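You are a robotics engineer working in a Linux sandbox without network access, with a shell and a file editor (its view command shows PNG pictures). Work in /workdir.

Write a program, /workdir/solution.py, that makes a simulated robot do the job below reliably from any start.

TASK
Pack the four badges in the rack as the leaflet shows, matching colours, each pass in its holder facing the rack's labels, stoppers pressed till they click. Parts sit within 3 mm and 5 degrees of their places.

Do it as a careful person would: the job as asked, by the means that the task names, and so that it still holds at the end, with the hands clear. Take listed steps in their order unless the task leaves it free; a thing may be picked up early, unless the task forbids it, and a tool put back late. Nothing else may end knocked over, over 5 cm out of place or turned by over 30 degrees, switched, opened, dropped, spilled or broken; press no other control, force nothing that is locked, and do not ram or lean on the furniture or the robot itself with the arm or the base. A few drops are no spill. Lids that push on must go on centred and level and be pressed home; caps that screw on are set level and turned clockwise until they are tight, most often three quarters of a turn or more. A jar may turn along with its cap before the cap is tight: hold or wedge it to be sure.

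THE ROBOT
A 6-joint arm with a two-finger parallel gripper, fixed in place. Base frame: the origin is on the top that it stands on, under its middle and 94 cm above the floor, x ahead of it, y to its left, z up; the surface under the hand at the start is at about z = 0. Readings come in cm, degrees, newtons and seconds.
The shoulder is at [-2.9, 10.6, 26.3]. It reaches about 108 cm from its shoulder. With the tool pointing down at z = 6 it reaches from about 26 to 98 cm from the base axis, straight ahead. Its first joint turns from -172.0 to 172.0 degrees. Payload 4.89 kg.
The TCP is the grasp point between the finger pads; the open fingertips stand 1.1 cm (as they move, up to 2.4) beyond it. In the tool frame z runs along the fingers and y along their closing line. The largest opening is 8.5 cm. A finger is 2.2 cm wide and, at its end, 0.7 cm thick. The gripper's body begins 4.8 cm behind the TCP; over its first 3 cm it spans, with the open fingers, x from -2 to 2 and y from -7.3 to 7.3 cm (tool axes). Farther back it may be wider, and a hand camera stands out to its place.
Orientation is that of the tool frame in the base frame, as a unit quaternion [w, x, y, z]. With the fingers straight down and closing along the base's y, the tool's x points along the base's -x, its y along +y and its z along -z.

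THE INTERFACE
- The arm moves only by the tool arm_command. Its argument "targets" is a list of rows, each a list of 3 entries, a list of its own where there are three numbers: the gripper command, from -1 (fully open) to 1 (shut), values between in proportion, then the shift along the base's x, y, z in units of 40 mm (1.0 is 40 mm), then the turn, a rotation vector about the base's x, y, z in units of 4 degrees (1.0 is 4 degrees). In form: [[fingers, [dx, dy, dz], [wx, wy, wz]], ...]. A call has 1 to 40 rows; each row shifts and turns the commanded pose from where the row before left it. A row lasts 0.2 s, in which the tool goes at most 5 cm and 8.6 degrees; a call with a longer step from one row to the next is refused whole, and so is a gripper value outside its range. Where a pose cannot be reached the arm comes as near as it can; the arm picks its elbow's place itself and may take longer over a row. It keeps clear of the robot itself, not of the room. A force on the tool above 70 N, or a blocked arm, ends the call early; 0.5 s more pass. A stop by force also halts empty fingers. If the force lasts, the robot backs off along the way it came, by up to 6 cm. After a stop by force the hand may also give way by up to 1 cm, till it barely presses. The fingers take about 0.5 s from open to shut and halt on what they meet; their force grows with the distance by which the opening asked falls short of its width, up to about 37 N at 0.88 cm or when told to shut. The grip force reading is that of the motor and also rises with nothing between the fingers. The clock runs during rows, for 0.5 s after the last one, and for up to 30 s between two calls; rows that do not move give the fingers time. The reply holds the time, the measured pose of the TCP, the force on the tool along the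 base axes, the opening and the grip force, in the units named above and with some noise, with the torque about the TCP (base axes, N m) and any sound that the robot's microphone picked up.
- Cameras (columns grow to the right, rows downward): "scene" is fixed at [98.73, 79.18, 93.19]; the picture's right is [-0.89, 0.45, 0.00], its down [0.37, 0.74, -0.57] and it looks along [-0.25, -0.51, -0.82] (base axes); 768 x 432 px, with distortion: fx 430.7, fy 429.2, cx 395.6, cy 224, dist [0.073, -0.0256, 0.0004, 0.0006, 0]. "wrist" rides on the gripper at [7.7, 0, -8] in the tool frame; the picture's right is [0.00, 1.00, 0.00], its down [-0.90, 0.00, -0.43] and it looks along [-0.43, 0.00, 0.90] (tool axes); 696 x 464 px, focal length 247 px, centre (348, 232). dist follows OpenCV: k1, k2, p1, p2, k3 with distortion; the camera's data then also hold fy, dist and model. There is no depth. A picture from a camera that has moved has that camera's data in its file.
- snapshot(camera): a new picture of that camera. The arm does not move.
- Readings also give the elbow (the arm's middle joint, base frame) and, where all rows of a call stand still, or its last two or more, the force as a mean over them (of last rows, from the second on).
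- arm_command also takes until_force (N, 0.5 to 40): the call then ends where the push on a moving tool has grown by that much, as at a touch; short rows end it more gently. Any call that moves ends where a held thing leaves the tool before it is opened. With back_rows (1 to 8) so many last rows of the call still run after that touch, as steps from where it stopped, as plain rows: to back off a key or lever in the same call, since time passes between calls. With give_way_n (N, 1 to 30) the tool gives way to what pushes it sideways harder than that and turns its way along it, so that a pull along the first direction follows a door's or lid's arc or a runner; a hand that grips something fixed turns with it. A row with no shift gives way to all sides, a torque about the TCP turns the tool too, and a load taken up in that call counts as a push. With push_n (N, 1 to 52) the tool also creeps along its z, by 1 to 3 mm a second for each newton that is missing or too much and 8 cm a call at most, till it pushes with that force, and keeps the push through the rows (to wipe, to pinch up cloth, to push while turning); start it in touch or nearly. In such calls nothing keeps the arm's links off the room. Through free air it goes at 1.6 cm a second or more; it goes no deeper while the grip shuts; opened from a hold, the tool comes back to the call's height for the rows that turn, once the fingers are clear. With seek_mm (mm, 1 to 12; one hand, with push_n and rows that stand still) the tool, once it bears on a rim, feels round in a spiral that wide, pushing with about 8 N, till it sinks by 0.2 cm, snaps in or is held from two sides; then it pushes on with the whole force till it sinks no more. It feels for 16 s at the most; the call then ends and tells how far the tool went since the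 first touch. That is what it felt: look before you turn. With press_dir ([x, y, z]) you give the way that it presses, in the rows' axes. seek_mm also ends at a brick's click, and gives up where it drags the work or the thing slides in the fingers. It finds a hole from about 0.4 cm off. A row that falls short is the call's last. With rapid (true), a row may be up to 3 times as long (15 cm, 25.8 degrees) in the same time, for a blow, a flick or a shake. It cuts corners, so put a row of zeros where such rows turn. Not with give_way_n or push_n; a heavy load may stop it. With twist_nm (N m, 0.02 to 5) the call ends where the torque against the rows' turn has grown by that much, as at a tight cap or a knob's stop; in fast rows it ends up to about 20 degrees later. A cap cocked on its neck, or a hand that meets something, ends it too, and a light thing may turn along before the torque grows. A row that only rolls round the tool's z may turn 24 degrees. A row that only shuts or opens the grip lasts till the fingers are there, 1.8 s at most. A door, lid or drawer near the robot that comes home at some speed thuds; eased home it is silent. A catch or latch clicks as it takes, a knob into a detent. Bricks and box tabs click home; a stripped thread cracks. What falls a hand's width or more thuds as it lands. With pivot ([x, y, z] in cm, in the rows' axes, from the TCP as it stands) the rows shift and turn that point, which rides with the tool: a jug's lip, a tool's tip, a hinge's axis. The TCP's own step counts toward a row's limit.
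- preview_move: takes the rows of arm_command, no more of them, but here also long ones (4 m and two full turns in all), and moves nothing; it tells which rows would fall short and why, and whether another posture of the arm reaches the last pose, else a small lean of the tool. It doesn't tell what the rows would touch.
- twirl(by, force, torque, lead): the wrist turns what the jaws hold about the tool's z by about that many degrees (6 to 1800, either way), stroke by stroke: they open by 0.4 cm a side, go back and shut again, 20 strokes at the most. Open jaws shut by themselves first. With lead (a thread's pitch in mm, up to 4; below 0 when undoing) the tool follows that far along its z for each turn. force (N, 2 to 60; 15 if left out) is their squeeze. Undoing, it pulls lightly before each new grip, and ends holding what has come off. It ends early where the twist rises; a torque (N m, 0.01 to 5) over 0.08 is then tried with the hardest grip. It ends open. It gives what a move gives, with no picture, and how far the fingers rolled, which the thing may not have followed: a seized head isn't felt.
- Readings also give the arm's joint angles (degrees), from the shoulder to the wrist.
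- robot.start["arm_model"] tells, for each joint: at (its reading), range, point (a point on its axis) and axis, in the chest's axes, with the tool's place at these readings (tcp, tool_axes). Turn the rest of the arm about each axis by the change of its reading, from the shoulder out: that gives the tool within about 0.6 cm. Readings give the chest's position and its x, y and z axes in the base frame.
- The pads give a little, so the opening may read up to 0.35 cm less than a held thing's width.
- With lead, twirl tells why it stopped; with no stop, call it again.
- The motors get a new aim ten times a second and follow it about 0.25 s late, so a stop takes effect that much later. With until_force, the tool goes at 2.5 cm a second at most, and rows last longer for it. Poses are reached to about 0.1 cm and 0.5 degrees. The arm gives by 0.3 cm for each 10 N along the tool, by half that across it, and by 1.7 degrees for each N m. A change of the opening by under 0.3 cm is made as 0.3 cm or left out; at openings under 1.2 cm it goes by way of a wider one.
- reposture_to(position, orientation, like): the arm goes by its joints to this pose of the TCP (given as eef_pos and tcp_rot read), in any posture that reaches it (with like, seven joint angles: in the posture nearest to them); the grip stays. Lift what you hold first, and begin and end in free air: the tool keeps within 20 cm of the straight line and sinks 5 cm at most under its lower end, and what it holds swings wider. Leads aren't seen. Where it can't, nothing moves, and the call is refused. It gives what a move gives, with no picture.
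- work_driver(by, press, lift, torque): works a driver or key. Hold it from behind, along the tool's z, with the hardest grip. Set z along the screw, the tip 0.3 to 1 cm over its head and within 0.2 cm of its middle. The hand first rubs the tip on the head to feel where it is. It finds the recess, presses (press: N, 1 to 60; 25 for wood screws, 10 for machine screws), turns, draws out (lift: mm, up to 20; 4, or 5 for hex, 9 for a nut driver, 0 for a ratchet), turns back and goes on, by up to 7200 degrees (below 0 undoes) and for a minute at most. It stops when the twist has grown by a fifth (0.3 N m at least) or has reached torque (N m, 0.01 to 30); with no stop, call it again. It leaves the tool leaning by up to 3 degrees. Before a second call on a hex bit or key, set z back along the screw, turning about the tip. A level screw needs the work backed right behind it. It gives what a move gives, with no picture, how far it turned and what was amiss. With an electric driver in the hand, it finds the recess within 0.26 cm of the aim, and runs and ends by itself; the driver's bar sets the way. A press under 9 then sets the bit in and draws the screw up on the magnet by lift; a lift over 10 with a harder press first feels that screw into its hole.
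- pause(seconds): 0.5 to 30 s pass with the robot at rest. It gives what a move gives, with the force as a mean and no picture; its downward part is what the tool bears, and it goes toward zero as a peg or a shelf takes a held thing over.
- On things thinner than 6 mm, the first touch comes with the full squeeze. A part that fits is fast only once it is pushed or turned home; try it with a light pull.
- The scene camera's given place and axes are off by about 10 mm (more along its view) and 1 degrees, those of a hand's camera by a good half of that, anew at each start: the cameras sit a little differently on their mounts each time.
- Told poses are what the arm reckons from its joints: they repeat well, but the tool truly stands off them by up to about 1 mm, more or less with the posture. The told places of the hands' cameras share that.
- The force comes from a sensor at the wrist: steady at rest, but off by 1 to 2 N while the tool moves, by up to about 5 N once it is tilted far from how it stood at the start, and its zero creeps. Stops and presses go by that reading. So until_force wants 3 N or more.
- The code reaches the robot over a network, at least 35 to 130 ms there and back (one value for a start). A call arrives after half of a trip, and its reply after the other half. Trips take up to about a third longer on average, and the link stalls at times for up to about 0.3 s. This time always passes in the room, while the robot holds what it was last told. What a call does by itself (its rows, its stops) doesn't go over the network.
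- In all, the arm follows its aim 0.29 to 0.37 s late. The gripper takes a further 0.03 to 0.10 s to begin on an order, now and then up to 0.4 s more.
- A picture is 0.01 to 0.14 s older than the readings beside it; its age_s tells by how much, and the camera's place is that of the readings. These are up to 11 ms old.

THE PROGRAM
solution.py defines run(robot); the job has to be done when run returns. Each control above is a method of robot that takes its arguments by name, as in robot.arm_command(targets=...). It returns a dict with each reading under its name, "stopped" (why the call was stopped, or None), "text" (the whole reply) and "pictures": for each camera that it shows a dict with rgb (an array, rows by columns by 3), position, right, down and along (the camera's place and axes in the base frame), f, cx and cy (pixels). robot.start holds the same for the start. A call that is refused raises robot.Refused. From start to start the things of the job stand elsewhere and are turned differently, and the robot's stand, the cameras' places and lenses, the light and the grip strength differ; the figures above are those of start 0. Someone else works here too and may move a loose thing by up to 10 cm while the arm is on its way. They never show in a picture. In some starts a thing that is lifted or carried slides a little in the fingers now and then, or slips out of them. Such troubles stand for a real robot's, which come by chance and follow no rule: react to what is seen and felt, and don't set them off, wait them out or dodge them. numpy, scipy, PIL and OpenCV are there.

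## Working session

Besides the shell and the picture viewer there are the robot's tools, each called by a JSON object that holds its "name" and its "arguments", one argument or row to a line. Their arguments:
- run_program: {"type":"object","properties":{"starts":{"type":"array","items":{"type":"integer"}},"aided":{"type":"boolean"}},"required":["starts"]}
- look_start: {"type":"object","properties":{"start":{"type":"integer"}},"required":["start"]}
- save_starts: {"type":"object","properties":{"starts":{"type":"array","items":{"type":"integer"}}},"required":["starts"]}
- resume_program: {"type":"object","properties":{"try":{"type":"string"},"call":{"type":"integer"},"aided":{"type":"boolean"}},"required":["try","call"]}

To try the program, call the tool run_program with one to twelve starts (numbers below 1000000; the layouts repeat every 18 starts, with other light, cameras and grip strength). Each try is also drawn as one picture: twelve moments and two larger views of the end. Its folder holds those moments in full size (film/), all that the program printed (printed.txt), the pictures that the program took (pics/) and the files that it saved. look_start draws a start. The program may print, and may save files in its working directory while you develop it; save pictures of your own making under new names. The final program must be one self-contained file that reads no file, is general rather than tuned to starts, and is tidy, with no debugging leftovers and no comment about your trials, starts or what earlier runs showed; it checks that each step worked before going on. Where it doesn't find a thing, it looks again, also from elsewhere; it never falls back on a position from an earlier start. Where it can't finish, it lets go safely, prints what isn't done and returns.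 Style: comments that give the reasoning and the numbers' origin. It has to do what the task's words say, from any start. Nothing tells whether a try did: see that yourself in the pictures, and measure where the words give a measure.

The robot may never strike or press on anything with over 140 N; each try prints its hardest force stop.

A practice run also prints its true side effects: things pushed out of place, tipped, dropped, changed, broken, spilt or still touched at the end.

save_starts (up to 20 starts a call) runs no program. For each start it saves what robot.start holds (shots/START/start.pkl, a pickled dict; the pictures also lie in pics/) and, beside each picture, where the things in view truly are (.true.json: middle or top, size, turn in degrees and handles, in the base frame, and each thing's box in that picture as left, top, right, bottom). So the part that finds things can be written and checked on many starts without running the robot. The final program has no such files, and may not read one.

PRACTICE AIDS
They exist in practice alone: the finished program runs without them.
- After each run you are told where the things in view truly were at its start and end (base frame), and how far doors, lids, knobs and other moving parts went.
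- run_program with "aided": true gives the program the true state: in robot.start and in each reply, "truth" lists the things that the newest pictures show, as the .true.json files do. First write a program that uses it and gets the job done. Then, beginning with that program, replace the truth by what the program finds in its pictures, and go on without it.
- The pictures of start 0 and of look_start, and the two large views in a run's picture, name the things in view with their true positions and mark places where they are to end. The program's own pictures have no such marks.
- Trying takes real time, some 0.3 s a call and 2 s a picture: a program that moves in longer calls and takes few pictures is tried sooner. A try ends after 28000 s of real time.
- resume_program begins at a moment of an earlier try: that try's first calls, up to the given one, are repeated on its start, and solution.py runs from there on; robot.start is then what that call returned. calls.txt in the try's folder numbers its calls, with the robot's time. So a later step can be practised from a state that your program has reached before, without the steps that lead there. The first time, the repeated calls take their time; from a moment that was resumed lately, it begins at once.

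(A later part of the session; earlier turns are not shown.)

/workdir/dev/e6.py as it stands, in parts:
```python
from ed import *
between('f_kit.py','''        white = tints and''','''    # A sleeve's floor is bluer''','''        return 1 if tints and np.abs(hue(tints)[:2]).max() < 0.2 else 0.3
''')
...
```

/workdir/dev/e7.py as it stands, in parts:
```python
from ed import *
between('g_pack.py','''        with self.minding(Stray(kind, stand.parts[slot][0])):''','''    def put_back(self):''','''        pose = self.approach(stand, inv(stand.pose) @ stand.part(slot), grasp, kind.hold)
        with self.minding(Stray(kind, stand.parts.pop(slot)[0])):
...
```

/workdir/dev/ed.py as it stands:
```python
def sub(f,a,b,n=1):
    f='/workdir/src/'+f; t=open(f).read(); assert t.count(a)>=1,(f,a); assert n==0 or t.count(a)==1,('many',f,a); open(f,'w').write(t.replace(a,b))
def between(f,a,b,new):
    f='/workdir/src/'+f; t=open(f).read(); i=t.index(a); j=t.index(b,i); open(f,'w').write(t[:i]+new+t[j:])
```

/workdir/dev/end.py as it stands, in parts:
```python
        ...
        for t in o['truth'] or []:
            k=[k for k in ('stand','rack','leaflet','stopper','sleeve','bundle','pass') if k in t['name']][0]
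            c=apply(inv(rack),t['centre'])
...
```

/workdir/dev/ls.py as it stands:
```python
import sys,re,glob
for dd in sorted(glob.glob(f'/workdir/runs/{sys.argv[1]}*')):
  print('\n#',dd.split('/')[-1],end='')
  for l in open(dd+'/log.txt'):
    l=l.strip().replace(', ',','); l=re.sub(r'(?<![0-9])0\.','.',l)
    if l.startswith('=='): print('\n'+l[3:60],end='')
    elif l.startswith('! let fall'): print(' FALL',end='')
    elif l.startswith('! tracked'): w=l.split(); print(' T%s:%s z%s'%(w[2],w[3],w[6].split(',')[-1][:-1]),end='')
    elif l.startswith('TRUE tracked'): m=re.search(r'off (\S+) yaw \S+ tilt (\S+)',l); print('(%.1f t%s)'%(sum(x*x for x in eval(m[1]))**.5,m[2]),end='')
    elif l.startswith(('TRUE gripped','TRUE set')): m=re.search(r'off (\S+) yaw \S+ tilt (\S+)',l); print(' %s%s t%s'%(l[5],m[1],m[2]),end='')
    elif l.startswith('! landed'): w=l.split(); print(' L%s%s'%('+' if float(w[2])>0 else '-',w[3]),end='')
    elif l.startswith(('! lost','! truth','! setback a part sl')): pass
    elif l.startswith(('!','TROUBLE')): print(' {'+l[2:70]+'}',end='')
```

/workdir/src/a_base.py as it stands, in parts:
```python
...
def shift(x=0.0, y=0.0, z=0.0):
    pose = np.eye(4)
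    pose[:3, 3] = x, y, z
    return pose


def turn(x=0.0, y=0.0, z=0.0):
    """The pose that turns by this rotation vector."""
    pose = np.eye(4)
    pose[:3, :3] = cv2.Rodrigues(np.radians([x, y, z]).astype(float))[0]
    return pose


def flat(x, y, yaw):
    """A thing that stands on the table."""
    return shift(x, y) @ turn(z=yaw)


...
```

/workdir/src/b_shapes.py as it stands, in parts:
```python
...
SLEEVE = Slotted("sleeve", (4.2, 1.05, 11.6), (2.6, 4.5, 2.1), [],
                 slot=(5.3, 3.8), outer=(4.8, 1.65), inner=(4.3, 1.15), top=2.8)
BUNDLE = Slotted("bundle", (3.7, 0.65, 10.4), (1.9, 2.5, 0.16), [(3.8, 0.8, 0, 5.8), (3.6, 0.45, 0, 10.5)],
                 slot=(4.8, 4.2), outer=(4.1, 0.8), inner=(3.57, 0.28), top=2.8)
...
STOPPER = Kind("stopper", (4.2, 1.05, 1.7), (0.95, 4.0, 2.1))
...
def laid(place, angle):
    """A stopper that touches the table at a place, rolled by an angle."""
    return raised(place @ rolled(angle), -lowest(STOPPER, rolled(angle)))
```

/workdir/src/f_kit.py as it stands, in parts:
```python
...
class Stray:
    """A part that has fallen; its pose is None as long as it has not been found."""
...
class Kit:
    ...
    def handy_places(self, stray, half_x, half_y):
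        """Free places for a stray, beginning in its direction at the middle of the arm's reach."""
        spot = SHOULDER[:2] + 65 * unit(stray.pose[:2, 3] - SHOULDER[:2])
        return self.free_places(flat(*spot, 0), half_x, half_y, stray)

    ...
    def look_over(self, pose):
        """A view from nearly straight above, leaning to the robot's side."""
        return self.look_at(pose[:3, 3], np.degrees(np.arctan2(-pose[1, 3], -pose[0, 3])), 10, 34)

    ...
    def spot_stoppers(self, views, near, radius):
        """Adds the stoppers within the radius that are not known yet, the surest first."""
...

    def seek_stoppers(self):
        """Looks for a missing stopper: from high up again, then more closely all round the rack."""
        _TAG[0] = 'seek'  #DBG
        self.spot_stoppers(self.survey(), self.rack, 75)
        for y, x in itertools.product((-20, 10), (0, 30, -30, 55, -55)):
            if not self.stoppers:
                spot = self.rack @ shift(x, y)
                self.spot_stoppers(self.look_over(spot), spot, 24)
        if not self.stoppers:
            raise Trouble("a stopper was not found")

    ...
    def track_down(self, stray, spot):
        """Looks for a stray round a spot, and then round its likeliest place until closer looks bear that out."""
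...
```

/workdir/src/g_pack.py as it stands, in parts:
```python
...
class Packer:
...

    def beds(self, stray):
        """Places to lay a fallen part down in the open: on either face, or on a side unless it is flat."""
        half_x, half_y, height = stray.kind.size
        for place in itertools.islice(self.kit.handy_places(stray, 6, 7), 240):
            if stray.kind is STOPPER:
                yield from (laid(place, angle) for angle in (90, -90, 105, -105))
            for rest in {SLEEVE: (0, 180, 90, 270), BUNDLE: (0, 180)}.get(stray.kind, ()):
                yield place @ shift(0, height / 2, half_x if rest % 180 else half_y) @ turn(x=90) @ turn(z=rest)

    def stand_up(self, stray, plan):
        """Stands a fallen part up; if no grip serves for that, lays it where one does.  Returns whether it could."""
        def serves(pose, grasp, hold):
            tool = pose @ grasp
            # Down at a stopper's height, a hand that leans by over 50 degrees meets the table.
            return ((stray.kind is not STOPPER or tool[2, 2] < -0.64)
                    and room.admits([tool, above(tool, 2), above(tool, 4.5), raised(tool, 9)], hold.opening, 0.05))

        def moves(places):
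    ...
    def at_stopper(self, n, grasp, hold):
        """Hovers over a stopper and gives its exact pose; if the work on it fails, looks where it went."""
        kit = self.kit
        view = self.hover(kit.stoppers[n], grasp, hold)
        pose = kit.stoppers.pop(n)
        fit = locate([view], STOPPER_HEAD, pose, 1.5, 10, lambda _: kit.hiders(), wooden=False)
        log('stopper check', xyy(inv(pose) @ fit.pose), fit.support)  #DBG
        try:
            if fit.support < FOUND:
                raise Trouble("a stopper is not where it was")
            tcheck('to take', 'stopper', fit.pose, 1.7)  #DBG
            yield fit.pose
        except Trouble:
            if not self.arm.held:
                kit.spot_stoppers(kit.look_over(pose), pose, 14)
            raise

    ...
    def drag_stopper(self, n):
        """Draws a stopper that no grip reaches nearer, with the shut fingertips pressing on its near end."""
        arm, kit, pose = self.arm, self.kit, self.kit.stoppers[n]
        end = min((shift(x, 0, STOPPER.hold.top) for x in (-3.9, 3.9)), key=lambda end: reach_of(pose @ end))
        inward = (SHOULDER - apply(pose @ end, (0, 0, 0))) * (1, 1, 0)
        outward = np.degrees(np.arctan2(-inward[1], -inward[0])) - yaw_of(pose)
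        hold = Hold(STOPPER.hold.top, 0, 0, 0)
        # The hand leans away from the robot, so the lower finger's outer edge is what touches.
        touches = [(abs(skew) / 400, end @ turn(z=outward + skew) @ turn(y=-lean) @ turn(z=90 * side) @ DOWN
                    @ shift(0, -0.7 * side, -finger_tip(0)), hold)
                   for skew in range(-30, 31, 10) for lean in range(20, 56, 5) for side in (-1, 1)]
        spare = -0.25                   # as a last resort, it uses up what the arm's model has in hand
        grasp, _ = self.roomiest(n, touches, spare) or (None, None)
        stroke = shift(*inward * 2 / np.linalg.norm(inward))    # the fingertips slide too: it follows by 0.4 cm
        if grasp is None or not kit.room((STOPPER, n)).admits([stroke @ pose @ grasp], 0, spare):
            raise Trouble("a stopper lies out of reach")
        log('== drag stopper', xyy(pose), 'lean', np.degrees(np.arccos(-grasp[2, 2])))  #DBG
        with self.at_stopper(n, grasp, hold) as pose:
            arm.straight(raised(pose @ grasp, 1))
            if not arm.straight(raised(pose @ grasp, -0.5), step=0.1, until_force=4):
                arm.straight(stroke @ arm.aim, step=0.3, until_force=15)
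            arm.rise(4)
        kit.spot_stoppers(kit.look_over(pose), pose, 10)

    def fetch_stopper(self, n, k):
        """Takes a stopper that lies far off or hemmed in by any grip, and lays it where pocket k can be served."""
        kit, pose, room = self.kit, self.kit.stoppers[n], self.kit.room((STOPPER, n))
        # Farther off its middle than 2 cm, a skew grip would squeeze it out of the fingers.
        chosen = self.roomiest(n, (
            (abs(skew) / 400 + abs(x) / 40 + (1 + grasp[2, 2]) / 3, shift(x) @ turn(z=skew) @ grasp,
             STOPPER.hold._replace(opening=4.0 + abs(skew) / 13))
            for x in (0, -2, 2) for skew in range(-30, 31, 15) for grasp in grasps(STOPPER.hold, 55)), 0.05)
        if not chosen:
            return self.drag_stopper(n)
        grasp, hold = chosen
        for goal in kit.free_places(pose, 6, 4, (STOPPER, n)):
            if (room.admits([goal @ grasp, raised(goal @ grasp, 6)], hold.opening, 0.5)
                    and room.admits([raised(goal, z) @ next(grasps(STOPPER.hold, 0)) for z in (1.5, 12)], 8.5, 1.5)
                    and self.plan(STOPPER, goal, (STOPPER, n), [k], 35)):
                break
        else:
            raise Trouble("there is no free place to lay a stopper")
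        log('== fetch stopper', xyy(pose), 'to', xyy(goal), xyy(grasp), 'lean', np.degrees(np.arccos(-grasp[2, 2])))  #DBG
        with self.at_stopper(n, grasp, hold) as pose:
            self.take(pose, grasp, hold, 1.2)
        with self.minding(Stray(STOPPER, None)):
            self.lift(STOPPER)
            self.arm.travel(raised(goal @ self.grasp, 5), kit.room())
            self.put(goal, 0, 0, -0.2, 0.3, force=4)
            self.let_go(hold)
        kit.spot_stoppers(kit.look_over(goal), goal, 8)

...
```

{"name": "run_program", "arguments": {
  "starts": [112,118],
  "aided": true
}}

```text
start 112: the program ran to its end; ended at 1018 s after 346 calls; force stops 0; side effects: pack lid is still touched; picture: runs/043_start112/film.png
truly, at the start (base frame, cm): clear badge sleeve middle [92.2, -14.4, 6.8], turned 157.0 degrees; orange lanyard bundle middle [15.7, -40.4, 6.2], turned 166.0 degrees; visitor pass middle [27.7, -32.0, 5.3], turned -180.0 degrees; clear badge sleeve middle [82.4, -10.2, 6.8], turned 157.0 degrees; black lanyard bundle middle [17.8, -32.2, 6.2], turned 166.0 degrees; staff pass middle [27.7, -38.0, 5.3], turned -180.0 degrees; clear badge sleeve middle [89.2, -21.4, 6.8], turned 157.0 degrees; blue lanyard bundle middle [6.4, -38.0, 6.2], turned 166.0 degrees; contractor pass middle [35.3, -32.0, 5.3], turned -180.0 degrees; clear badge sleeve middle [79.4, -17.2, 6.8], turned 157.0 degrees; green lanyard bundle middle [8.5, -29.8, 6.2], turned 166.0 degrees; press pass middle [35.3, -37.8, 5.3], turned -180.0 degrees; sleeve stopper middle [59.7, -36.2, 0.9], turned -20.0 degrees; sleeve stopper middle [85.1, -37.8, 0.9], turned 131.0 degrees; sleeve stopper middle [72.6, -34.6, 0.9], turned 36.0 degrees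; sleeve stopper middle [48.8, -32.9, 0.9], turned -12.0 degrees
truly, at the end (base frame, cm): clear badge sleeve middle [92.2, -14.4, 6.8], turned 157.0 degrees; orange lanyard bundle middle [15.7, -40.4, 6.2], turned 166.0 degrees; visitor pass middle [27.7, -32.0, 5.3], turned -180.0 degrees; clear badge sleeve middle [82.4, -10.2, 6.8], turned 157.0 degrees; black lanyard bundle middle [17.8, -32.2, 6.2], turned 166.0 degrees; staff pass middle [27.7, -38.0, 5.3], turned -180.0 degrees; clear badge sleeve middle [89.2, -21.4, 6.8], turned 157.0 degrees; blue lanyard bundle middle [6.4, -38.0, 6.2], turned 166.0 degrees; contractor pass middle [35.3, -32.0, 5.3], turned -180.0 degrees; clear badge sleeve middle [79.4, -17.2, 6.8], turned 157.0 degrees; green lanyard bundle middle [8.5, -29.8, 6.2], turned 166.0 degrees; press pass middle [35.3, -37.8, 5.3], turned -180.0 degrees; sleeve stopper middle [59.7, -35.9, 6.8], turned -20.0 degrees; sleeve stopper middle [76.0, -28.7, 2.4], turned 44.0 degrees; sleeve stopper middle [71.5, -33.5, 1.1], turned 37.0 degrees; sleeve stopper middle [61.0, -28.4, 0.9], turned 180.0 degrees
test over

start 118: the program ran to its end; ended at 976 s after 321 calls; force stops 0; side effects: pack lid is still touched; picture: runs/043_start118/film.png
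truly, at the start (base frame, cm): clear badge sleeve middle [69.7, -20.5, 6.8], turned 85.0 degrees; orange lanyard bundle middle [69.2, 54.2, 6.2], turned 55.0 degrees; clear badge sleeve middle [70.7, -10.0, 6.8], turned 85.0 degrees; black lanyard bundle middle [76.1, 49.4, 6.2], turned 55.0 degrees; staff pass middle [53.9, 34.1, 5.3], turned 126.0 degrees; clear badge sleeve middle [62.1, -19.8, 6.8], turned 85.0 degrees; blue lanyard bundle middle [74.7, 62.1, 6.2], turned 55.0 degrees; contractor pass middle [63.2, 31.4, 5.3], turned 126.0 degrees; clear badge sleeve middle [63.1, -9.3, 6.8], turned 85.0 degrees; green lanyard bundle middle [81.6, 57.2, 6.2], turned 55.0 degrees; press pass middle [58.6, 28.1, 5.3], turned 126.0 degrees; sleeve stopper middle [58.3, 17.2, 0.9], turned 161.0 degrees; sleeve stopper middle [71.0, 15.2, 0.9], turned -171.0 degrees; sleeve stopper middle [54.2, -1.2, 0.9], turned -114.0 degrees; sleeve stopper middle [64.8, 1.7, 0.9], turned 129.0 degrees
truly, at the end (base frame, cm): clear badge sleeve middle [69.7, -20.5, 6.8], turned 85.0 degrees; orange lanyard bundle middle [69.2, 54.2, 6.2], turned 55.0 degrees; visitor pass middle [58.8, 37.6, 5.3], turned 126.0 degrees; clear badge sleeve middle [70.7, -10.0, 6.8], turned 85.0 degrees; black lanyard bundle middle [76.1, 49.4, 6.2], turned 55.0 degrees; staff pass middle [53.9, 34.1, 5.3], turned 126.0 degrees; clear badge sleeve middle [62.1, -19.8, 6.8], turned 85.0 degrees; blue lanyard bundle middle [74.7, 62.1, 6.2], turned 55.0 degrees; contractor pass middle [63.2, 31.4, 5.3], turned 126.0 degrees; clear badge sleeve middle [63.1, -9.3, 6.8], turned 85.0 degrees; green lanyard bundle middle [81.6, 57.2, 6.2], turned 55.0 degrees; press pass middle [58.6, 28.1,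 5.3], turned 126.0 degrees; sleeve stopper middle [73.9, 29.2, 1.1], turned -63.0 degrees; sleeve stopper middle [75.2, 21.1, 0.9], turned -96.0 degrees; sleeve stopper middle [53.7, -1.1, 1.1], turned -90.0 degrees; sleeve stopper middle [73.1, 13.7, 7.3], turned -145.0 degrees
test over
```

```bash
cd /workdir; python dev/ls.py 043 | sed -E 's/ T6:[^ ]* z[^)]*\) T10:[^ ]* z[^)]*\)//g'
```

```text
# 043_start112
take stopper [48.89,-32.81,168.0] pocket 0 lean .0 g[.03,-.01,.05] t0 FALL T0:0 z.47(0.1 t62) {picks 35}
stand up stopper [53.07,-39.86,.0] 1.0 grasp [.0,.52,1.76 g[-.05,-.12,-.05] t62 {set down 0 .05} s[.04,-.05,.0] t0 T0:0 z1.0(0.1 t0)
take stopper [85.12,-37.64,130.82] pocket 0 lean .0 g[-.05,.06,.05] t0 FALL T0:0 z1.0(0.1 t0)
take stopper [59.77,-36.13,159.68] pocket 0 lean .0 g[-.03,.04,.05] t0 FALL T0:0 z1.0(0.1 t0)
take stopper [72.68,-34.47,36.27] pocket 0 lean .0 L-1.2 {setback stopped in row 10: the force on the tool changed by as much }
take stopper [53.16,-39.78,-44.76] pocket 0 lean .0 g[.01,-.04,.05] t0 FALL T0:0 z1.0(0.1 t0)
take stopper [78.71,-30.05,-139.9] pocket 0 lean .0 g[.03,.06,.05] t0 FALL T0:0 z.01(0.1 t90) {picks 0}
take stopper [59.71,-36.13,-20.29] pocket 0 lean 35.0 g[.05,-.01,.05] t0 FALL T0:0 z1.0(0.1 t0)
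take stopper [54.83,-38.41,159.96] pocket 0 lean 30.0 g[.01,-.02,.05] t0 FALL T11:.64 z.0(0.1 t90) T0:0 z-.0(0.0 t90) {picks 6}
stand up stopper [61.05,-28.21,.34] .91 grasp [.0,-.56,1. g[.0,-.04,.03] t90 {set down 0 -.02} s[-.03,.02,.02] t25 T0:0 z1.0(0.1 t0)
take stopper [59.73,-35.96,159.67] pocket 0 lean .0 g[-.01,.06,.05] t0 {OUBLE test over}
# 043_start118
take stopper [58.23,17.17,160.67] pocket 3 lean .0 g[-.05,-.01,.05] t0 FALL T0:0 z1.0(0.1 t0)
take stopper [70.97,15.16,9.06] pocket 3 lean .0 g[.01,.01,.05] t0 FALL T0:0 z.0(0.1 t90) {picks 15} {onward 280 82}
take stopper [64.78,1.76,129.35] pocket 3 lean .0 g[-.06,-.06,.05] t0 FALL T0:0 z.47(0.1 t62) {picks 4} {onward 300 82}
stand up stopper [63.46,8.56,1.05] .0 grasp [.0,.65,.85]  g[.03,.01,-.05] t63 {set down 0 .11} s[.06,-.06,-.02] t91 T0:0 z.0(0.1 t90) {picks 47}
stand up stopper [68.06,7.96,.0] 1.0 grasp [.0,-1.11,1.78 g[.01,-.05,.01] t90 {set down 0 .01} s[-.01,-.06,.04] t0 T0:0 z1.0(0.1 t0)
take stopper [54.21,-1.14,66.04] pocket 3 lean .0 g[-.09,-.06,.05] t0 FALL T0:0 z.0(0.1 t90) {picks 22} {onward 320 82}
take stopper [67.84,21.88,-40.32] pocket 3 lean .0 g[-.0,.06,.05] t0 FALL T0:0 z-.0(0.1 t90) {picks 1} {onward 300 82}
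take stopper [68.07,8.04,.05] pocket 3 lean .0 g[.02,.07,.05] t0 FALL T0:0 z1.0(0.1 t0)
take stopper [68.11,8.26,-3.28] pocket 3 lean .0 g[.06,.03,.05] t0 FALL T0:0 z.99(0.1 t8)
take stray stopper pocket 3 lean 20.0 g[-.06,.0,.02] t8 {OUBLE test over}
```

```bash
cd /workdir/dev; cat > e8.py <<'E'
from ed import *
between('g_pack.py','''    def beds(self, stray):''','''    def stand_up(''','''    def beds(self, stray):
        """Places to lay a fallen part down in the open: on either face, or on a side unless it is flat."""
        half_x, half_y, height = stray.kind.size
        for place in itertools.islice(self.kit.handy_places(stray, 6, height / 2 + 1.5), 240):
            if stray.kind is STOPPER:
                yield from (laid(place, angle) for angle in (90, -90, 105, -105))
            for rest in {SLEEVE: (0, 180, 90, 270), BUNDLE: (0, 180)}.get(stray.kind, ()):
                yield place @ shift(0, height / 2, half_x if rest % 180 else half_y) @ turn(x=90) @ turn(z=rest)

''')
sub('f_kit.py','''    def seek_stoppers(self):''','''    def refind_stopper(self, near, radius):
        """Looks for a stopper that has been moved; if none lies there as it should, it may have tipped over."""
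        known = len(self.stoppers)
        self.spot_stoppers(self.look_over(near), near, radius)
        if len(self.stoppers) == known:
            self.strays.append(Stray(STOPPER, None))
            self.track_down(self.strays[-1], near[:3, 3])

    def seek_stoppers(self):''')
sub('g_pack.py','''            if not self.arm.held:
                kit.spot_stoppers(kit.look_over(pose), pose, 14)
''','''            kit.refind_stopper(pose, 14)
''')
sub('g_pack.py','kit.spot_stoppers(kit.look_over(pose), pose, 10)','kit.refind_stopper(pose, 10)')
sub('g_pack.py','kit.spot_stoppers(kit.look_over(goal), goal, 8)','kit.refind_stopper(goal, 8)')
E
python e8.py; cd ..; sed -i "s/\[k for k in ('stand','rack','leaflet','stopper','sleeve','bundle','pass') if k in t\['name'\]\]/[k for k in ('stand','rack','leaflet','stopper','sleeve','bundle','pass','') if k in t['name']]/" dev/end.py; python build.py dbg
```

```text
(no output)
```

{"name": "run_program", "arguments": {
  "starts": [103,109,110,111,113,114,115,116,117,119],
  "aided": true
}}

```text
start 103: the program ran to its end; ended at 738 s after 275 calls; force stops 0; side effects: none; picture: runs/044_start103/film.png
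truly, at the start (base frame, cm): clear badge sleeve middle [70.5, -12.7, 6.8], turned 74.0 degrees; orange lanyard bundle middle [74.7, 60.3, 6.2], turned 82.0 degrees; visitor pass middle [77.0, 40.5, 5.3], turned 72.0 degrees; clear badge sleeve middle [73.4, -2.5, 6.8], turned 74.0 degrees; black lanyard bundle middle [83.1, 59.1, 6.2], turned 82.0 degrees; staff pass middle [71.3, 42.3, 5.3], turned 72.0 degrees; clear badge sleeve middle [63.2, -10.7, 6.8], turned 74.0 degrees; blue lanyard bundle middle [76.1, 69.8, 6.2], turned 82.0 degrees; contractor pass middle [74.7, 33.3, 5.3], turned 72.0 degrees; clear badge sleeve middle [66.1, -0.5, 6.8], turned 74.0 degrees; green lanyard bundle middle [84.4, 68.6, 6.2], turned 82.0 degrees; press pass middle [69.3, 35.0, 5.3], turned 72.0 degrees; sleeve stopper middle [59.2, 39.7, 0.9], turned 4.0 degrees; sleeve stopper middle [94.6, -5.3, 0.9], turned -93.0 degrees; sleeve stopper middle [72.7, 20.3, 0.9], turned 13.0 degrees; sleeve stopper middle [60.1, 10.9, 0.9], turned -90.0 degrees
truly, at the end (base frame, cm): clear badge sleeve middle [85.1, 24.8, 7.0], turned 90.0 degrees; orange lanyard bundle middle [85.2, 14.5, 6.7], turned 90.0 degrees; visitor pass middle [77.0, 40.5, 5.3], turned 72.0 degrees; clear badge sleeve middle [85.1, 45.6, 7.0], turned 90.0 degrees; black lanyard bundle middle [87.4, 57.6, 0.6], turned 106.0 degrees; staff pass middle [71.3, 42.3, 5.3], turned 72.0 degrees; clear badge sleeve middle [85.1, 35.2, 7.0], turned 90.0 degrees; blue lanyard bundle middle [85.0, 35.3, 6.7], turned 90.0 degrees; contractor pass middle [74.7, 33.3, 5.3], turned 72.0 degrees; clear badge sleeve middle [85.1, 14.4, 7.0], turned 90.0 degrees; green lanyard bundle middle [85.0, 45.7, 6.7], turned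 90.0 degrees; press pass middle [69.3, 35.0, 5.3], turned 72.0 degrees; sleeve stopper middle [59.2, 39.7, 0.9], turned 4.0 degrees; sleeve stopper middle [94.6, -5.3, 0.9], turned -93.0 degrees; sleeve stopper middle [72.7, 20.3, 0.9], turned 13.0 degrees; sleeve stopper middle [60.1, 10.9, 0.9], turned -90.0 degrees
Setback: a part slipped out of the fingers
Setback: a part slipped out of the fingers
Stopped: a bundle has fallen where it can't be found or gripped
Not done: badge 1 of 4 lacks its pass, stopper
Not done: badge 2 of 4 lacks its bundle, pass, stopper
Not done: badge 3 of 4 lacks its pass, stopper
Not done: badge 4 of 4 lacks its pass, stopper

start 109: the program ran to its end; ended at 890 s after 386 calls; force stops 0; side effects: none; picture: runs/044_start109/film.png
truly, at the start (base frame, cm): clear badge sleeve middle [69.7, -20.5, 6.8], turned 64.0 degrees; orange lanyard bundle middle [82.3, 47.5, 6.2], turned 96.0 degrees; visitor pass middle [65.9, 25.2, 5.3], turned 89.0 degrees; clear badge sleeve middle [74.4, -11.0, 6.8], turned 64.0 degrees; black lanyard bundle middle [90.6, 48.5, 6.2], turned 96.0 degrees; staff pass middle [59.9, 25.3, 5.3], turned 89.0 degrees; clear badge sleeve middle [62.9, -17.1, 6.8], turned 64.0 degrees; blue lanyard bundle middle [81.2, 57.1, 6.2], turned 96.0 degrees; contractor pass middle [65.7, 17.6, 5.3], turned 89.0 degrees; clear badge sleeve middle [67.6, -7.6, 6.8], turned 64.0 degrees; green lanyard bundle middle [89.5, 58.0, 6.2], turned 96.0 degrees; press pass middle [60.0, 17.7, 5.3], turned 89.0 degrees; sleeve stopper middle [77.1, 16.9, 0.9], turned -115.0 degrees; sleeve stopper middle [95.2, 7.2, 0.9], turned -112.0 degrees; sleeve stopper middle [63.7, 5.3, 0.9], turned -82.0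 degrees; sleeve stopper middle [74.9, 5.1, 0.9], turned 33.0 degrees
truly, at the end (base frame, cm): clear badge sleeve middle [85.1, 14.7, 7.0], turned 90.0 degrees; orange lanyard bundle middle [85.2, 4.4, 6.7], turned 90.0 degrees; visitor pass middle [85.2, 4.4, 6.2], turned 90.0 degrees; clear badge sleeve middle [85.1, 4.3, 7.0], turned 90.0 degrees; black lanyard bundle middle [85.1, 14.8, 6.7], turned 90.0 degrees; staff pass middle [85.2, 14.8, 6.2], turned 90.0 degrees; clear badge sleeve middle [85.2, 35.6, 7.0], turned 90.0 degrees; blue lanyard bundle middle [85.2, 25.2, 6.7], turned 90.0 degrees; contractor pass middle [85.2, 25.2, 6.2], turned 90.0 degrees; clear badge sleeve middle [85.1, 25.2, 7.0], turned 90.0 degrees; green lanyard bundle middle [85.2, 35.9, 6.7], turned 91.0 degrees; press pass middle [85.2, 35.9, 6.2], turned 90.0 degrees; sleeve stopper middle [85.1, 4.3, 13.1], turned -90.0 degrees; sleeve stopper middle [85.1, 25.2, 13.1], turned -90.0 degrees; sleeve stopper middle [85.1, 14.7, 13.1], turned -90.0 degrees; sleeve stopper middle [85.2, 35.6, 13.1], turned 90.0 degrees
All four badges are packed.

start 110: the program ran to its end; ended at 852 s after 384 calls; force stops 0; side effects: none; picture: runs/044_start110/film.png
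truly, at the start (base frame, cm): clear badge sleeve middle [103.5, 6.9, 6.8], turned 115.0 degrees; orange lanyard bundle middle [52.4, 59.1, 6.2], turned 155.0 degrees; visitor pass middle [59.7, 40.2, 5.3], turned 135.0 degrees; clear badge sleeve middle [99.1, 16.5, 6.8], turned 115.0 degrees; black lanyard bundle middle [56.0, 66.7, 6.2], turned 155.0 degrees; staff pass middle [55.5, 35.9, 5.3], turned 135.0 degrees; clear badge sleeve middle [96.7, 3.7, 6.8], turned 115.0 degrees; blue lanyard bundle middle [43.7, 63.3, 6.2], turned 155.0 degrees; contractor pass middle [65.1, 34.9, 5.3], turned 135.0 degrees; clear badge sleeve middle [92.2, 13.3, 6.8], turned 115.0 degrees; green lanyard bundle middle [47.4, 70.8, 6.2], turned 155.0 degrees; press pass middle [61.1, 30.7, 5.3], turned 135.0 degrees; sleeve stopper middle [73.4, 12.1, 0.9], turned -94.0 degrees; sleeve stopper middle [79.2, 2.3, 0.9], turned 41.0 degrees; sleeve stopper middle [68.9, 25.9, 0.9], turned -173.0 degrees; sleeve stopper middle [60.9, 17.9, 0.9], turned -20.0 degrees
truly, at the end (base frame, cm): clear badge sleeve middle [63.3, 50.0, 7.0], turned 135.0 degrees; orange lanyard bundle middle [85.3, 27.9, 6.7], turned 135.0 degrees; visitor pass middle [85.3, 28.0, 6.2], turned 134.0 degrees; clear badge sleeve middle [70.7, 42.6, 7.0], turned 135.0 degrees; black lanyard bundle middle [78.0, 35.3, 6.7], turned 135.0 degrees; staff pass middle [78.0, 35.3, 6.2], turned 135.0 degrees; clear badge sleeve middle [78.0, 35.3, 7.0], turned 135.0 degrees; blue lanyard bundle middle [70.6, 42.6, 6.7], turned 135.0 degrees; clear badge sleeve middle [85.3, 27.9, 7.0], turned 135.0 degrees; green lanyard bundle middle [63.3, 49.9, 6.7], turned 135.0 degrees; sleeve stopper middle [78.0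, 35.3, 13.1], turned -45.0 degrees; sleeve stopper middle [70.7, 42.6, 13.1], turned 135.0 degrees; sleeve stopper middle [85.3, 27.9, 13.1], turned 135.0 degrees; sleeve stopper middle [63.3, 50.0, 13.1], turned -45.0 degrees; badge packing rack middle [74.3, 39.0, 2.0], turned 135.0 degrees; pass stand middle [60.3, 35.4, 1.6], turned 135.0 degrees
All four badges are packed.

start 111: the program ran to its end; ended at 917 s after 404 calls; force stops 0; side effects: none; picture: runs/044_start111/film.png
truly, at the start (base frame, cm): clear badge sleeve middle [68.7, -61.6, 6.8], turned 106.0 degrees; orange lanyard bundle middle [64.1, 8.4, 6.2], turned 91.0 degrees; visitor pass middle [65.6, -2.4, 5.3], turned 87.0 degrees; clear badge sleeve middle [65.8, -51.4, 6.8], turned 106.0 degrees; black lanyard bundle middle [72.5, 8.6, 6.2], turned 91.0 degrees; staff pass middle [59.6, -2.1, 5.3], turned 87.0 degrees; clear badge sleeve middle [61.4, -63.7, 6.8], turned 106.0 degrees; blue lanyard bundle middle [63.8, 18.0, 6.2], turned 91.0 degrees; contractor pass middle [65.2, -10.0, 5.3], turned 87.0 degrees; clear badge sleeve middle [58.4, -53.5, 6.8], turned 106.0 degrees; green lanyard bundle middle [72.2, 18.2, 6.2], turned 91.0 degrees; press pass middle [59.5, -9.7, 5.3], turned 87.0 degrees; sleeve stopper middle [64.0, -33.9, 0.9], turned 0.0 degrees; sleeve stopper middle [50.5, -12.5, 0.9], turned -29.0 degrees; sleeve stopper middle [52.1, -21.5, 0.9], turned -59.0 degrees; sleeve stopper middle [83.4, -66.8, 0.9], turned -179.0 degrees
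truly, at the end (base frame, cm): clear badge sleeve middle [75.1, -4.5, 7.0], turned 90.0 degrees; orange lanyard bundle middle [75.2, -35.7, 6.7], turned 90.0 degrees; visitor pass middle [75.2, -35.6, 6.2], turned 90.0 degrees; clear badge sleeve middle [75.1, -25.3, 7.0], turned 90.0 degrees; black lanyard bundle middle [75.2, -25.2, 6.7], turned 90.0 degrees; staff pass middle [75.2, -25.2, 6.2], turned 89.0 degrees; clear badge sleeve middle [75.1, -14.8, 7.0], turned 90.0 degrees; blue lanyard bundle middle [75.2, -14.8, 6.7], turned 90.0 degrees; contractor pass middle [75.2, -14.8, 6.2], turned 90.0 degrees; clear badge sleeve middle [75.1, -35.7, 7.0], turned 90.0 degrees; green lanyard bundle middle [75.2, -4.4, 6.7], turned 90.0 degrees; press pass middle [75.2, -4.4, 6.2], turned 90.0 degrees; sleeve stopper middle [75.1, -35.7, 13.1], turned 90.0 degrees; sleeve stopper middle [75.1, -14.8, 13.1], turned -90.0 degrees; sleeve stopper middle [75.1, -25.3, 13.1], turned -90.0 degrees; sleeve stopper middle [75.1, -4.5, 13.1], turned -90.0 degrees
All four badges are packed.

start 113: the program ran to its end; ended at 991 s after 423 calls; force stops 0; side effects: none; picture: runs/044_start113/film.png
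truly, at the start (base frame, cm): clear badge sleeve middle [64.8, -58.4, 6.8], turned 70.0 degrees; orange lanyard bundle middle [98.3, 4.7, 6.2], turned 74.0 degrees; visitor pass middle [89.8, -3.8, 5.3], turned 64.0 degrees; clear badge sleeve middle [68.4, -48.5, 6.8], turned 70.0 degrees; black lanyard bundle middle [106.4, 2.4, 6.2], turned 74.0 degrees; staff pass middle [84.4, -1.2, 5.3], turned 64.0 degrees; clear badge sleeve middle [57.6, -55.8, 6.8], turned 70.0 degrees; blue lanyard bundle middle [100.9, 13.9, 6.2], turned 74.0 degrees; contractor pass middle [86.5, -10.6, 5.3], turned 64.0 degrees; clear badge sleeve middle [61.2, -45.9, 6.8], turned 70.0 degrees; green lanyard bundle middle [109.0, 11.7, 6.2], turned 74.0 degrees; press pass middle [81.3, -8.1, 5.3], turned 64.0 degrees; sleeve stopper middle [59.8, -17.9, 0.9], turned 83.0 degrees; sleeve stopper middle [44.9, -31.2, 0.9], turned 59.0 degrees; sleeve stopper middle [77.0, 1.1, 0.9], turned -122.0 degrees; sleeve stopper middle [72.6, -15.7, 0.9], turned -175.0 degrees
truly, at the end (base frame, cm): clear badge sleeve middle [99.6, -13.7, 7.0], turned -135.0 degrees; orange lanyard bundle middle [77.5, -35.8, 6.7], turned 45.0 degrees; clear badge sleeve middle [92.2, -21.1, 7.0], turned 45.0 degrees; black lanyard bundle middle [84.9, -28.5, 6.7], turned 45.0 degrees; clear badge sleeve middle [77.5, -35.8, 7.0], turned 45.0 degrees; blue lanyard bundle middle [92.3, -21.2, 6.7], turned 45.0 degrees; clear badge sleeve middle [84.8, -28.5, 7.0], turned 45.0 degrees; green lanyard bundle middle [99.6, -13.9, 6.7], turned 45.0 degrees; sleeve stopper middle [92.2, -21.1, 13.1], turned 45.0 degrees; sleeve stopper middle [84.8, -28.5, 13.1], turned 45.0 degrees; sleeve stopper middle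 [77.5, -35.8, 13.1], turned -135.0 degrees; sleeve stopper middle [99.6, -13.7, 13.1], turned -135.0 degrees; badge packing rack middle [88.5, -24.8, 2.0], turned 45.0 degrees; pass stand middle [85.5, -6.0, 1.6], turned 64.0 degrees
All four badges are packed.

start 114: the program ran to its end; ended at 1030 s after 449 calls; force stops 0; side effects: none; picture: runs/044_start114/film.png
truly, at the start (base frame, cm): clear badge sleeve middle [73.0, -14.2, 6.8], turned 90.0 degrees; orange lanyard bundle middle [66.4, 54.5, 6.2], turned 103.0 degrees; visitor pass middle [58.6, 38.8, 5.3], turned 54.0 degrees; clear badge sleeve middle [73.0, -3.6, 6.8], turned 90.0 degrees; black lanyard bundle middle [74.6, 56.4, 6.2], turned 103.0 degrees; staff pass middle [53.7, 42.2, 5.3], turned 54.0 degrees; clear badge sleeve middle [65.4, -14.2, 6.8], turned 90.0 degrees; blue lanyard bundle middle [64.3, 63.9, 6.2], turned 103.0 degrees; contractor pass middle [54.2, 32.6, 5.3], turned 54.0 degrees; clear badge sleeve middle [65.4, -3.6, 6.8], turned 90.0 degrees; green lanyard bundle middle [72.5, 65.7, 6.2], turned 103.0 degrees; press pass middle [49.5, 35.9, 5.3], turned 54.0 degrees; sleeve stopper middle [60.3, 22.1, 0.9], turned 128.0 degrees; sleeve stopper middle [54.3, -7.9, 0.9], turned 3.0 degrees; sleeve stopper middle [50.7, 4.8, 0.9], turned -92.0 degrees; sleeve stopper middle [90.0, -4.3, 0.9], turned 38.0 degrees
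truly, at the end (base frame, cm): clear badge sleeve middle [75.1, 9.4, 7.0], turned 90.0 degrees; orange lanyard bundle middle [75.1, 9.3, 6.7], turned 90.0 degrees; visitor pass middle [75.1, 9.3, 6.2], turned 90.0 degrees; clear badge sleeve middle [75.1, 19.7, 7.0], turned 90.0 degrees; black lanyard bundle middle [75.2, 19.8, 6.7], turned 90.0 degrees; clear badge sleeve middle [75.1, 30.1, 7.0], turned 90.0 degrees; blue lanyard bundle middle [75.1, 30.2, 6.7], turned 90.0 degrees; clear badge sleeve middle [75.1, 40.6, 7.0], turned 90.0 degrees; green lanyard bundle middle [75.1, 40.6, 6.7], turned 90.0 degrees; sleeve stopper middle [75.1, 40.6, 13.1], turned 90.0 degrees; sleeve stopper middle [75.1, 30.1, 13.1], turned 90.0 degrees; sleeve stopper middle [69.1, 13.7, 0.9], turned -86.0 degrees; sleeve stopper middle [75.1, 19.7, 13.1], turned 90.0 degrees; badge packing rack middle [75.1, 25.0, 2.0], turned 90.0 degrees; pass stand middle [54.1, 37.3, 1.6], turned 54.0 degrees
Setback: a part slipped out of the fingers
Setback: a part slipped out of the fingers
Setback: no clear way for the arm
Setback: no clear way for the arm
Setback: no clear way for the arm
Setback: no clear way for the arm
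Setback: no clear way for the arm
Setback: no clear way for the arm
Stopped: too many tries at one part
Not done: badge 1 of 4 lacks its stopper

start 115: the program ran to its end; ended at 882 s after 404 calls; force stops 0; side effects: none; picture: runs/044_start115/film.png
truly, at the start (base frame, cm): clear badge sleeve middle [100.0, 10.1, 6.8], turned 121.0 degrees; orange lanyard bundle middle [52.5, 66.6, 6.2], turned 130.0 degrees; visitor pass middle [47.6, 46.7, 5.3], turned 149.0 degrees; clear badge sleeve middle [94.5, 19.2, 6.8], turned 121.0 degrees; black lanyard bundle middle [58.9, 71.9, 6.2], turned 130.0 degrees; staff pass middle [44.6, 41.6, 5.3], turned 149.0 degrees; clear badge sleeve middle [93.5, 6.2, 6.8], turned 121.0 degrees; blue lanyard bundle middle [46.3, 74.0, 6.2], turned 130.0 degrees; contractor pass middle [54.2, 42.8, 5.3], turned 149.0 degrees; clear badge sleeve middle [88.0, 15.3, 6.8], turned 121.0 degrees; green lanyard bundle middle [52.8, 79.3, 6.2], turned 130.0 degrees; press pass middle [51.2, 37.9, 5.3], turned 149.0 degrees; sleeve stopper middle [67.7, 22.2, 0.9], turned 81.0 degrees; sleeve stopper middle [63.7, 31.2, 0.9], turned -84.0 degrees; sleeve stopper middle [78.9, 22.5, 0.9], turned -120.0 degrees; sleeve stopper middle [98.4, 42.3, 0.9], turned 50.0 degrees
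truly, at the end (base frame, cm): clear badge sleeve middle [63.3, 57.1, 7.0], turned 135.0 degrees; orange lanyard bundle middle [85.4, 35.1, 6.7], turned 135.0 degrees; visitor pass middle [85.5, 35.0, 6.2], turned 135.0 degrees; clear badge sleeve middle [70.7, 49.7, 7.0], turned 135.0 degrees; black lanyard bundle middle [78.1, 42.3, 6.7], turned 135.0 degrees; staff pass middle [78.1, 42.4, 6.2], turned 135.0 degrees; clear badge sleeve middle [78.1, 42.4, 7.0], turned 135.0 degrees; blue lanyard bundle middle [70.8, 49.6, 6.7], turned 135.0 degrees; contractor pass middle [70.7, 49.6, 6.2], turned 134.0 degrees; clear badge sleeve middle [85.4, 35.0, 7.0], turned 135.0 degrees; green lanyard bundle middle [63.3, 57.0, 6.7], turned 135.0 degrees; press pass middle [63.4, 57.0, 6.2], turned 135.0 degrees; sleeve stopper middle [85.4, 35.0, 13.1], turned 135.0 degrees; sleeve stopper middle [78.1, 42.4, 13.1], turned -45.0 degrees; sleeve stopper middle [70.7, 49.7, 13.1], turned -45.0 degrees; sleeve stopper middle [63.3, 57.1, 13.1], turned 135.0 degrees
All four badges are packed.

start 116: the program ran to its end; ended at 809 s after 362 calls; force stops 0; side effects: none; picture: runs/044_start116/film.png
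truly, at the start (base frame, cm): clear badge sleeve middle [78.0, -22.3, 6.8], turned 84.0 degrees; orange lanyard bundle middle [67.3, 50.5, 6.2], turned 77.0 degrees; visitor pass middle [74.5, 36.1, 5.3], turned 99.0 degrees; clear badge sleeve middle [79.1, -11.7, 6.8], turned 84.0 degrees; black lanyard bundle middle [75.5, 48.6, 6.2], turned 77.0 degrees; staff pass middle [68.6, 35.2, 5.3], turned 99.0 degrees; clear badge sleeve middle [70.4, -21.5, 6.8], turned 84.0 degrees; blue lanyard bundle middle [69.5, 59.9, 6.2], turned 77.0 degrees; contractor pass middle [75.7, 28.6, 5.3], turned 99.0 degrees; clear badge sleeve middle [71.5, -11.0, 6.8], turned 84.0 degrees; green lanyard bundle middle [77.7, 58.0, 6.2], turned 77.0 degrees; press pass middle [70.0, 27.7, 5.3], turned 99.0 degrees; sleeve stopper middle [61.1, 4.5, 0.9], turned 159.0 degrees; sleeve stopper middle [62.7, -5.2, 0.9], turned -111.0 degrees; sleeve stopper middle [91.4, -19.4, 0.9], turned 81.0 degrees; sleeve stopper middle [60.3, 19.3, 0.9], turned 74.0 degrees
truly, at the end (base frame, cm): clear badge sleeve middle [85.1, 4.4, 7.0], turned 90.0 degrees; orange lanyard bundle middle [85.1, 4.3, 6.7], turned 90.0 degrees; clear badge sleeve middle [85.1, 14.8, 7.0], turned 90.0 degrees; black lanyard bundle middle [85.3, 14.7, 6.7], turned 90.0 degrees; clear badge sleeve middle [85.1, 25.2, 7.0], turned 90.0 degrees; blue lanyard bundle middle [85.2, 25.2, 6.7], turned 90.0 degrees; clear badge sleeve middle [85.1, 35.6, 7.0], turned 90.0 degrees; green lanyard bundle middle [85.1, 35.6, 6.7], turned 90.0 degrees; sleeve stopper middle [85.1, 25.2, 13.1], turned 90.0 degrees; sleeve stopper middle [85.1, 14.8, 13.1], turned -90.0 degrees; sleeve stopper middle [85.1, 4.4, 13.1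], turned 90.0 degrees; sleeve stopper middle [85.1, 35.6, 13.1], turned 90.0 degrees; badge packing rack middle [85.1, 20.0, 2.0], turned 90.0 degrees; pass stand middle [72.3, 31.9, 1.6], turned 99.0 degrees
All four badges are packed.

start 117: the program ran to its end; ended at 866 s after 384 calls; force stops 0; side effects: none; picture: runs/044_start117/film.png
truly, at the start (base frame, cm): clear badge sleeve middle [58.1, -57.8, 6.8], turned 64.0 degrees; orange lanyard bundle middle [100.7, -2.1, 6.2], turned 63.0 degrees; visitor pass middle [87.0, -4.7, 5.3], turned 35.0 degrees; clear badge sleeve middle [62.8, -48.3, 6.8], turned 64.0 degrees; black lanyard bundle middle [108.2, -5.9, 6.2], turned 63.0 degrees; staff pass middle [83.5, 0.3, 5.3], turned 35.0 degrees; clear badge sleeve middle [51.3, -54.4, 6.8], turned 64.0 degrees; blue lanyard bundle middle [105.0, 6.5, 6.2], turned 63.0 degrees; contractor pass middle [80.7, -9.0, 5.3], turned 35.0 degrees; clear badge sleeve middle [56.0, -44.9, 6.8], turned 64.0 degrees; green lanyard bundle middle [112.5, 2.7, 6.2], turned 63.0 degrees; press pass middle [77.4, -4.3, 5.3], turned 35.0 degrees; sleeve stopper middle [75.6, 2.5, 0.9], turned -151.0 degrees; sleeve stopper middle [55.4, -22.2, 0.9], turned -83.0 degrees; sleeve stopper middle [47.0, -30.6, 0.9], turned -162.0 degrees; sleeve stopper middle [60.1, -10.1, 0.9], turned -22.0 degrees
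truly, at the end (base frame, cm): clear badge sleeve middle [70.4, -35.8, 7.0], turned 45.0 degrees; orange lanyard bundle middle [70.4, -35.8, 6.7], turned 45.0 degrees; visitor pass middle [70.3, -35.8, 6.2], turned 45.0 degrees; clear badge sleeve middle [77.8, -28.5, 7.0], turned 45.0 degrees; black lanyard bundle middle [77.9, -28.5, 6.7], turned 45.0 degrees; staff pass middle [77.9, -28.5, 6.2], turned 45.0 degrees; clear badge sleeve middle [85.1, -21.1, 7.0], turned 45.0 degrees; blue lanyard bundle middle [85.1, -21.2, 6.7], turned 45.0 degrees; contractor pass middle [85.0, -21.2, 6.2], turned 45.0 degrees; clear badge sleeve middle [92.4, -13.8, 7.0], turned 45.0 degrees; green lanyard bundle middle [92.4, -13.8, 6.7], turned 45.0 degrees; press pass middle [92.4, -13.8, 6.2], turned 45.0 degrees; sleeve stopper middle [70.4, -35.8, 13.1], turned -135.0 degrees; sleeve stopper middle [77.8, -28.5, 13.1], turned -135.0 degrees; sleeve stopper middle [85.1, -21.1, 13.1], turned -135.0 degrees; sleeve stopper middle [92.4, -13.8, 13.1], turned -135.0 degrees
All four badges are packed.

start 119: the program ran to its end; ended at 921 s after 393 calls; force stops 0; side effects: none; picture: runs/044_start119/film.png
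truly, at the start (base frame, cm): clear badge sleeve middle [47.0, -78.1, 6.8], turned 83.0 degrees; orange lanyard bundle middle [88.0, -11.7, 6.2], turned 14.0 degrees; visitor pass middle [82.3, -26.9, 5.3], turned 44.0 degrees; clear badge sleeve middle [48.2, -67.5, 6.8], turned 83.0 degrees; black lanyard bundle middle [90.0, -19.9, 6.2], turned 14.0 degrees; staff pass middle [78.1, -22.6, 5.3], turned 44.0 degrees; clear badge sleeve middle [39.4, -77.1, 6.8], turned 83.0 degrees; blue lanyard bundle middle [97.3, -9.4, 6.2], turned 14.0 degrees; contractor pass middle [76.9, -32.3, 5.3], turned 44.0 degrees; clear badge sleeve middle [40.7, -66.6, 6.8], turned 83.0 degrees; green lanyard bundle middle [99.4, -17.6, 6.2], turned 14.0 degrees; press pass middle [72.9, -28.1, 5.3], turned 44.0 degrees; sleeve stopper middle [67.7, -19.3, 0.9], turned -88.0 degrees; sleeve stopper middle [63.0, -31.5, 0.9], turned -54.0 degrees; sleeve stopper middle [57.5, -36.5, 0.9], turned -31.0 degrees; sleeve stopper middle [51.7, -47.7, 0.9], turned 120.0 degrees
truly, at the end (base frame, cm): clear badge sleeve middle [70.6, -49.7, 7.0], turned 45.0 degrees; orange lanyard bundle middle [63.3, -57.1, 6.7], turned 45.0 degrees; clear badge sleeve middle [78.0, -42.4, 7.0], turned 45.0 degrees; black lanyard bundle middle [70.7, -49.7, 6.7], turned 45.0 degrees; clear badge sleeve middle [63.3, -57.1, 7.0], turned 45.0 degrees; blue lanyard bundle middle [78.1, -42.4, 6.7], turned 45.0 degrees; clear badge sleeve middle [85.4, -35.0, 7.0], turned 45.0 degrees; green lanyard bundle middle [85.5, -34.9, 6.7], turned 45.0 degrees; sleeve stopper middle [70.6, -49.7, 13.1], turned -135.0 degrees; sleeve stopper middle [63.3, -57.1, 13.1], turned -135.0 degrees; sleeve stopper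 middle [85.4, -35.0, 13.1], turned 45.0 degrees; sleeve stopper middle [78.0, -42.4, 13.1], turned -135.0 degrees; badge packing rack middle [74.3, -46.0, 2.0], turned 45.0 degrees; pass stand middle [77.6, -27.5, 1.6], turned 45.0 degrees
Setback: a part slipped out of the fingers
Setback: the grip read 0.0 cm
All four badges are packed.
```

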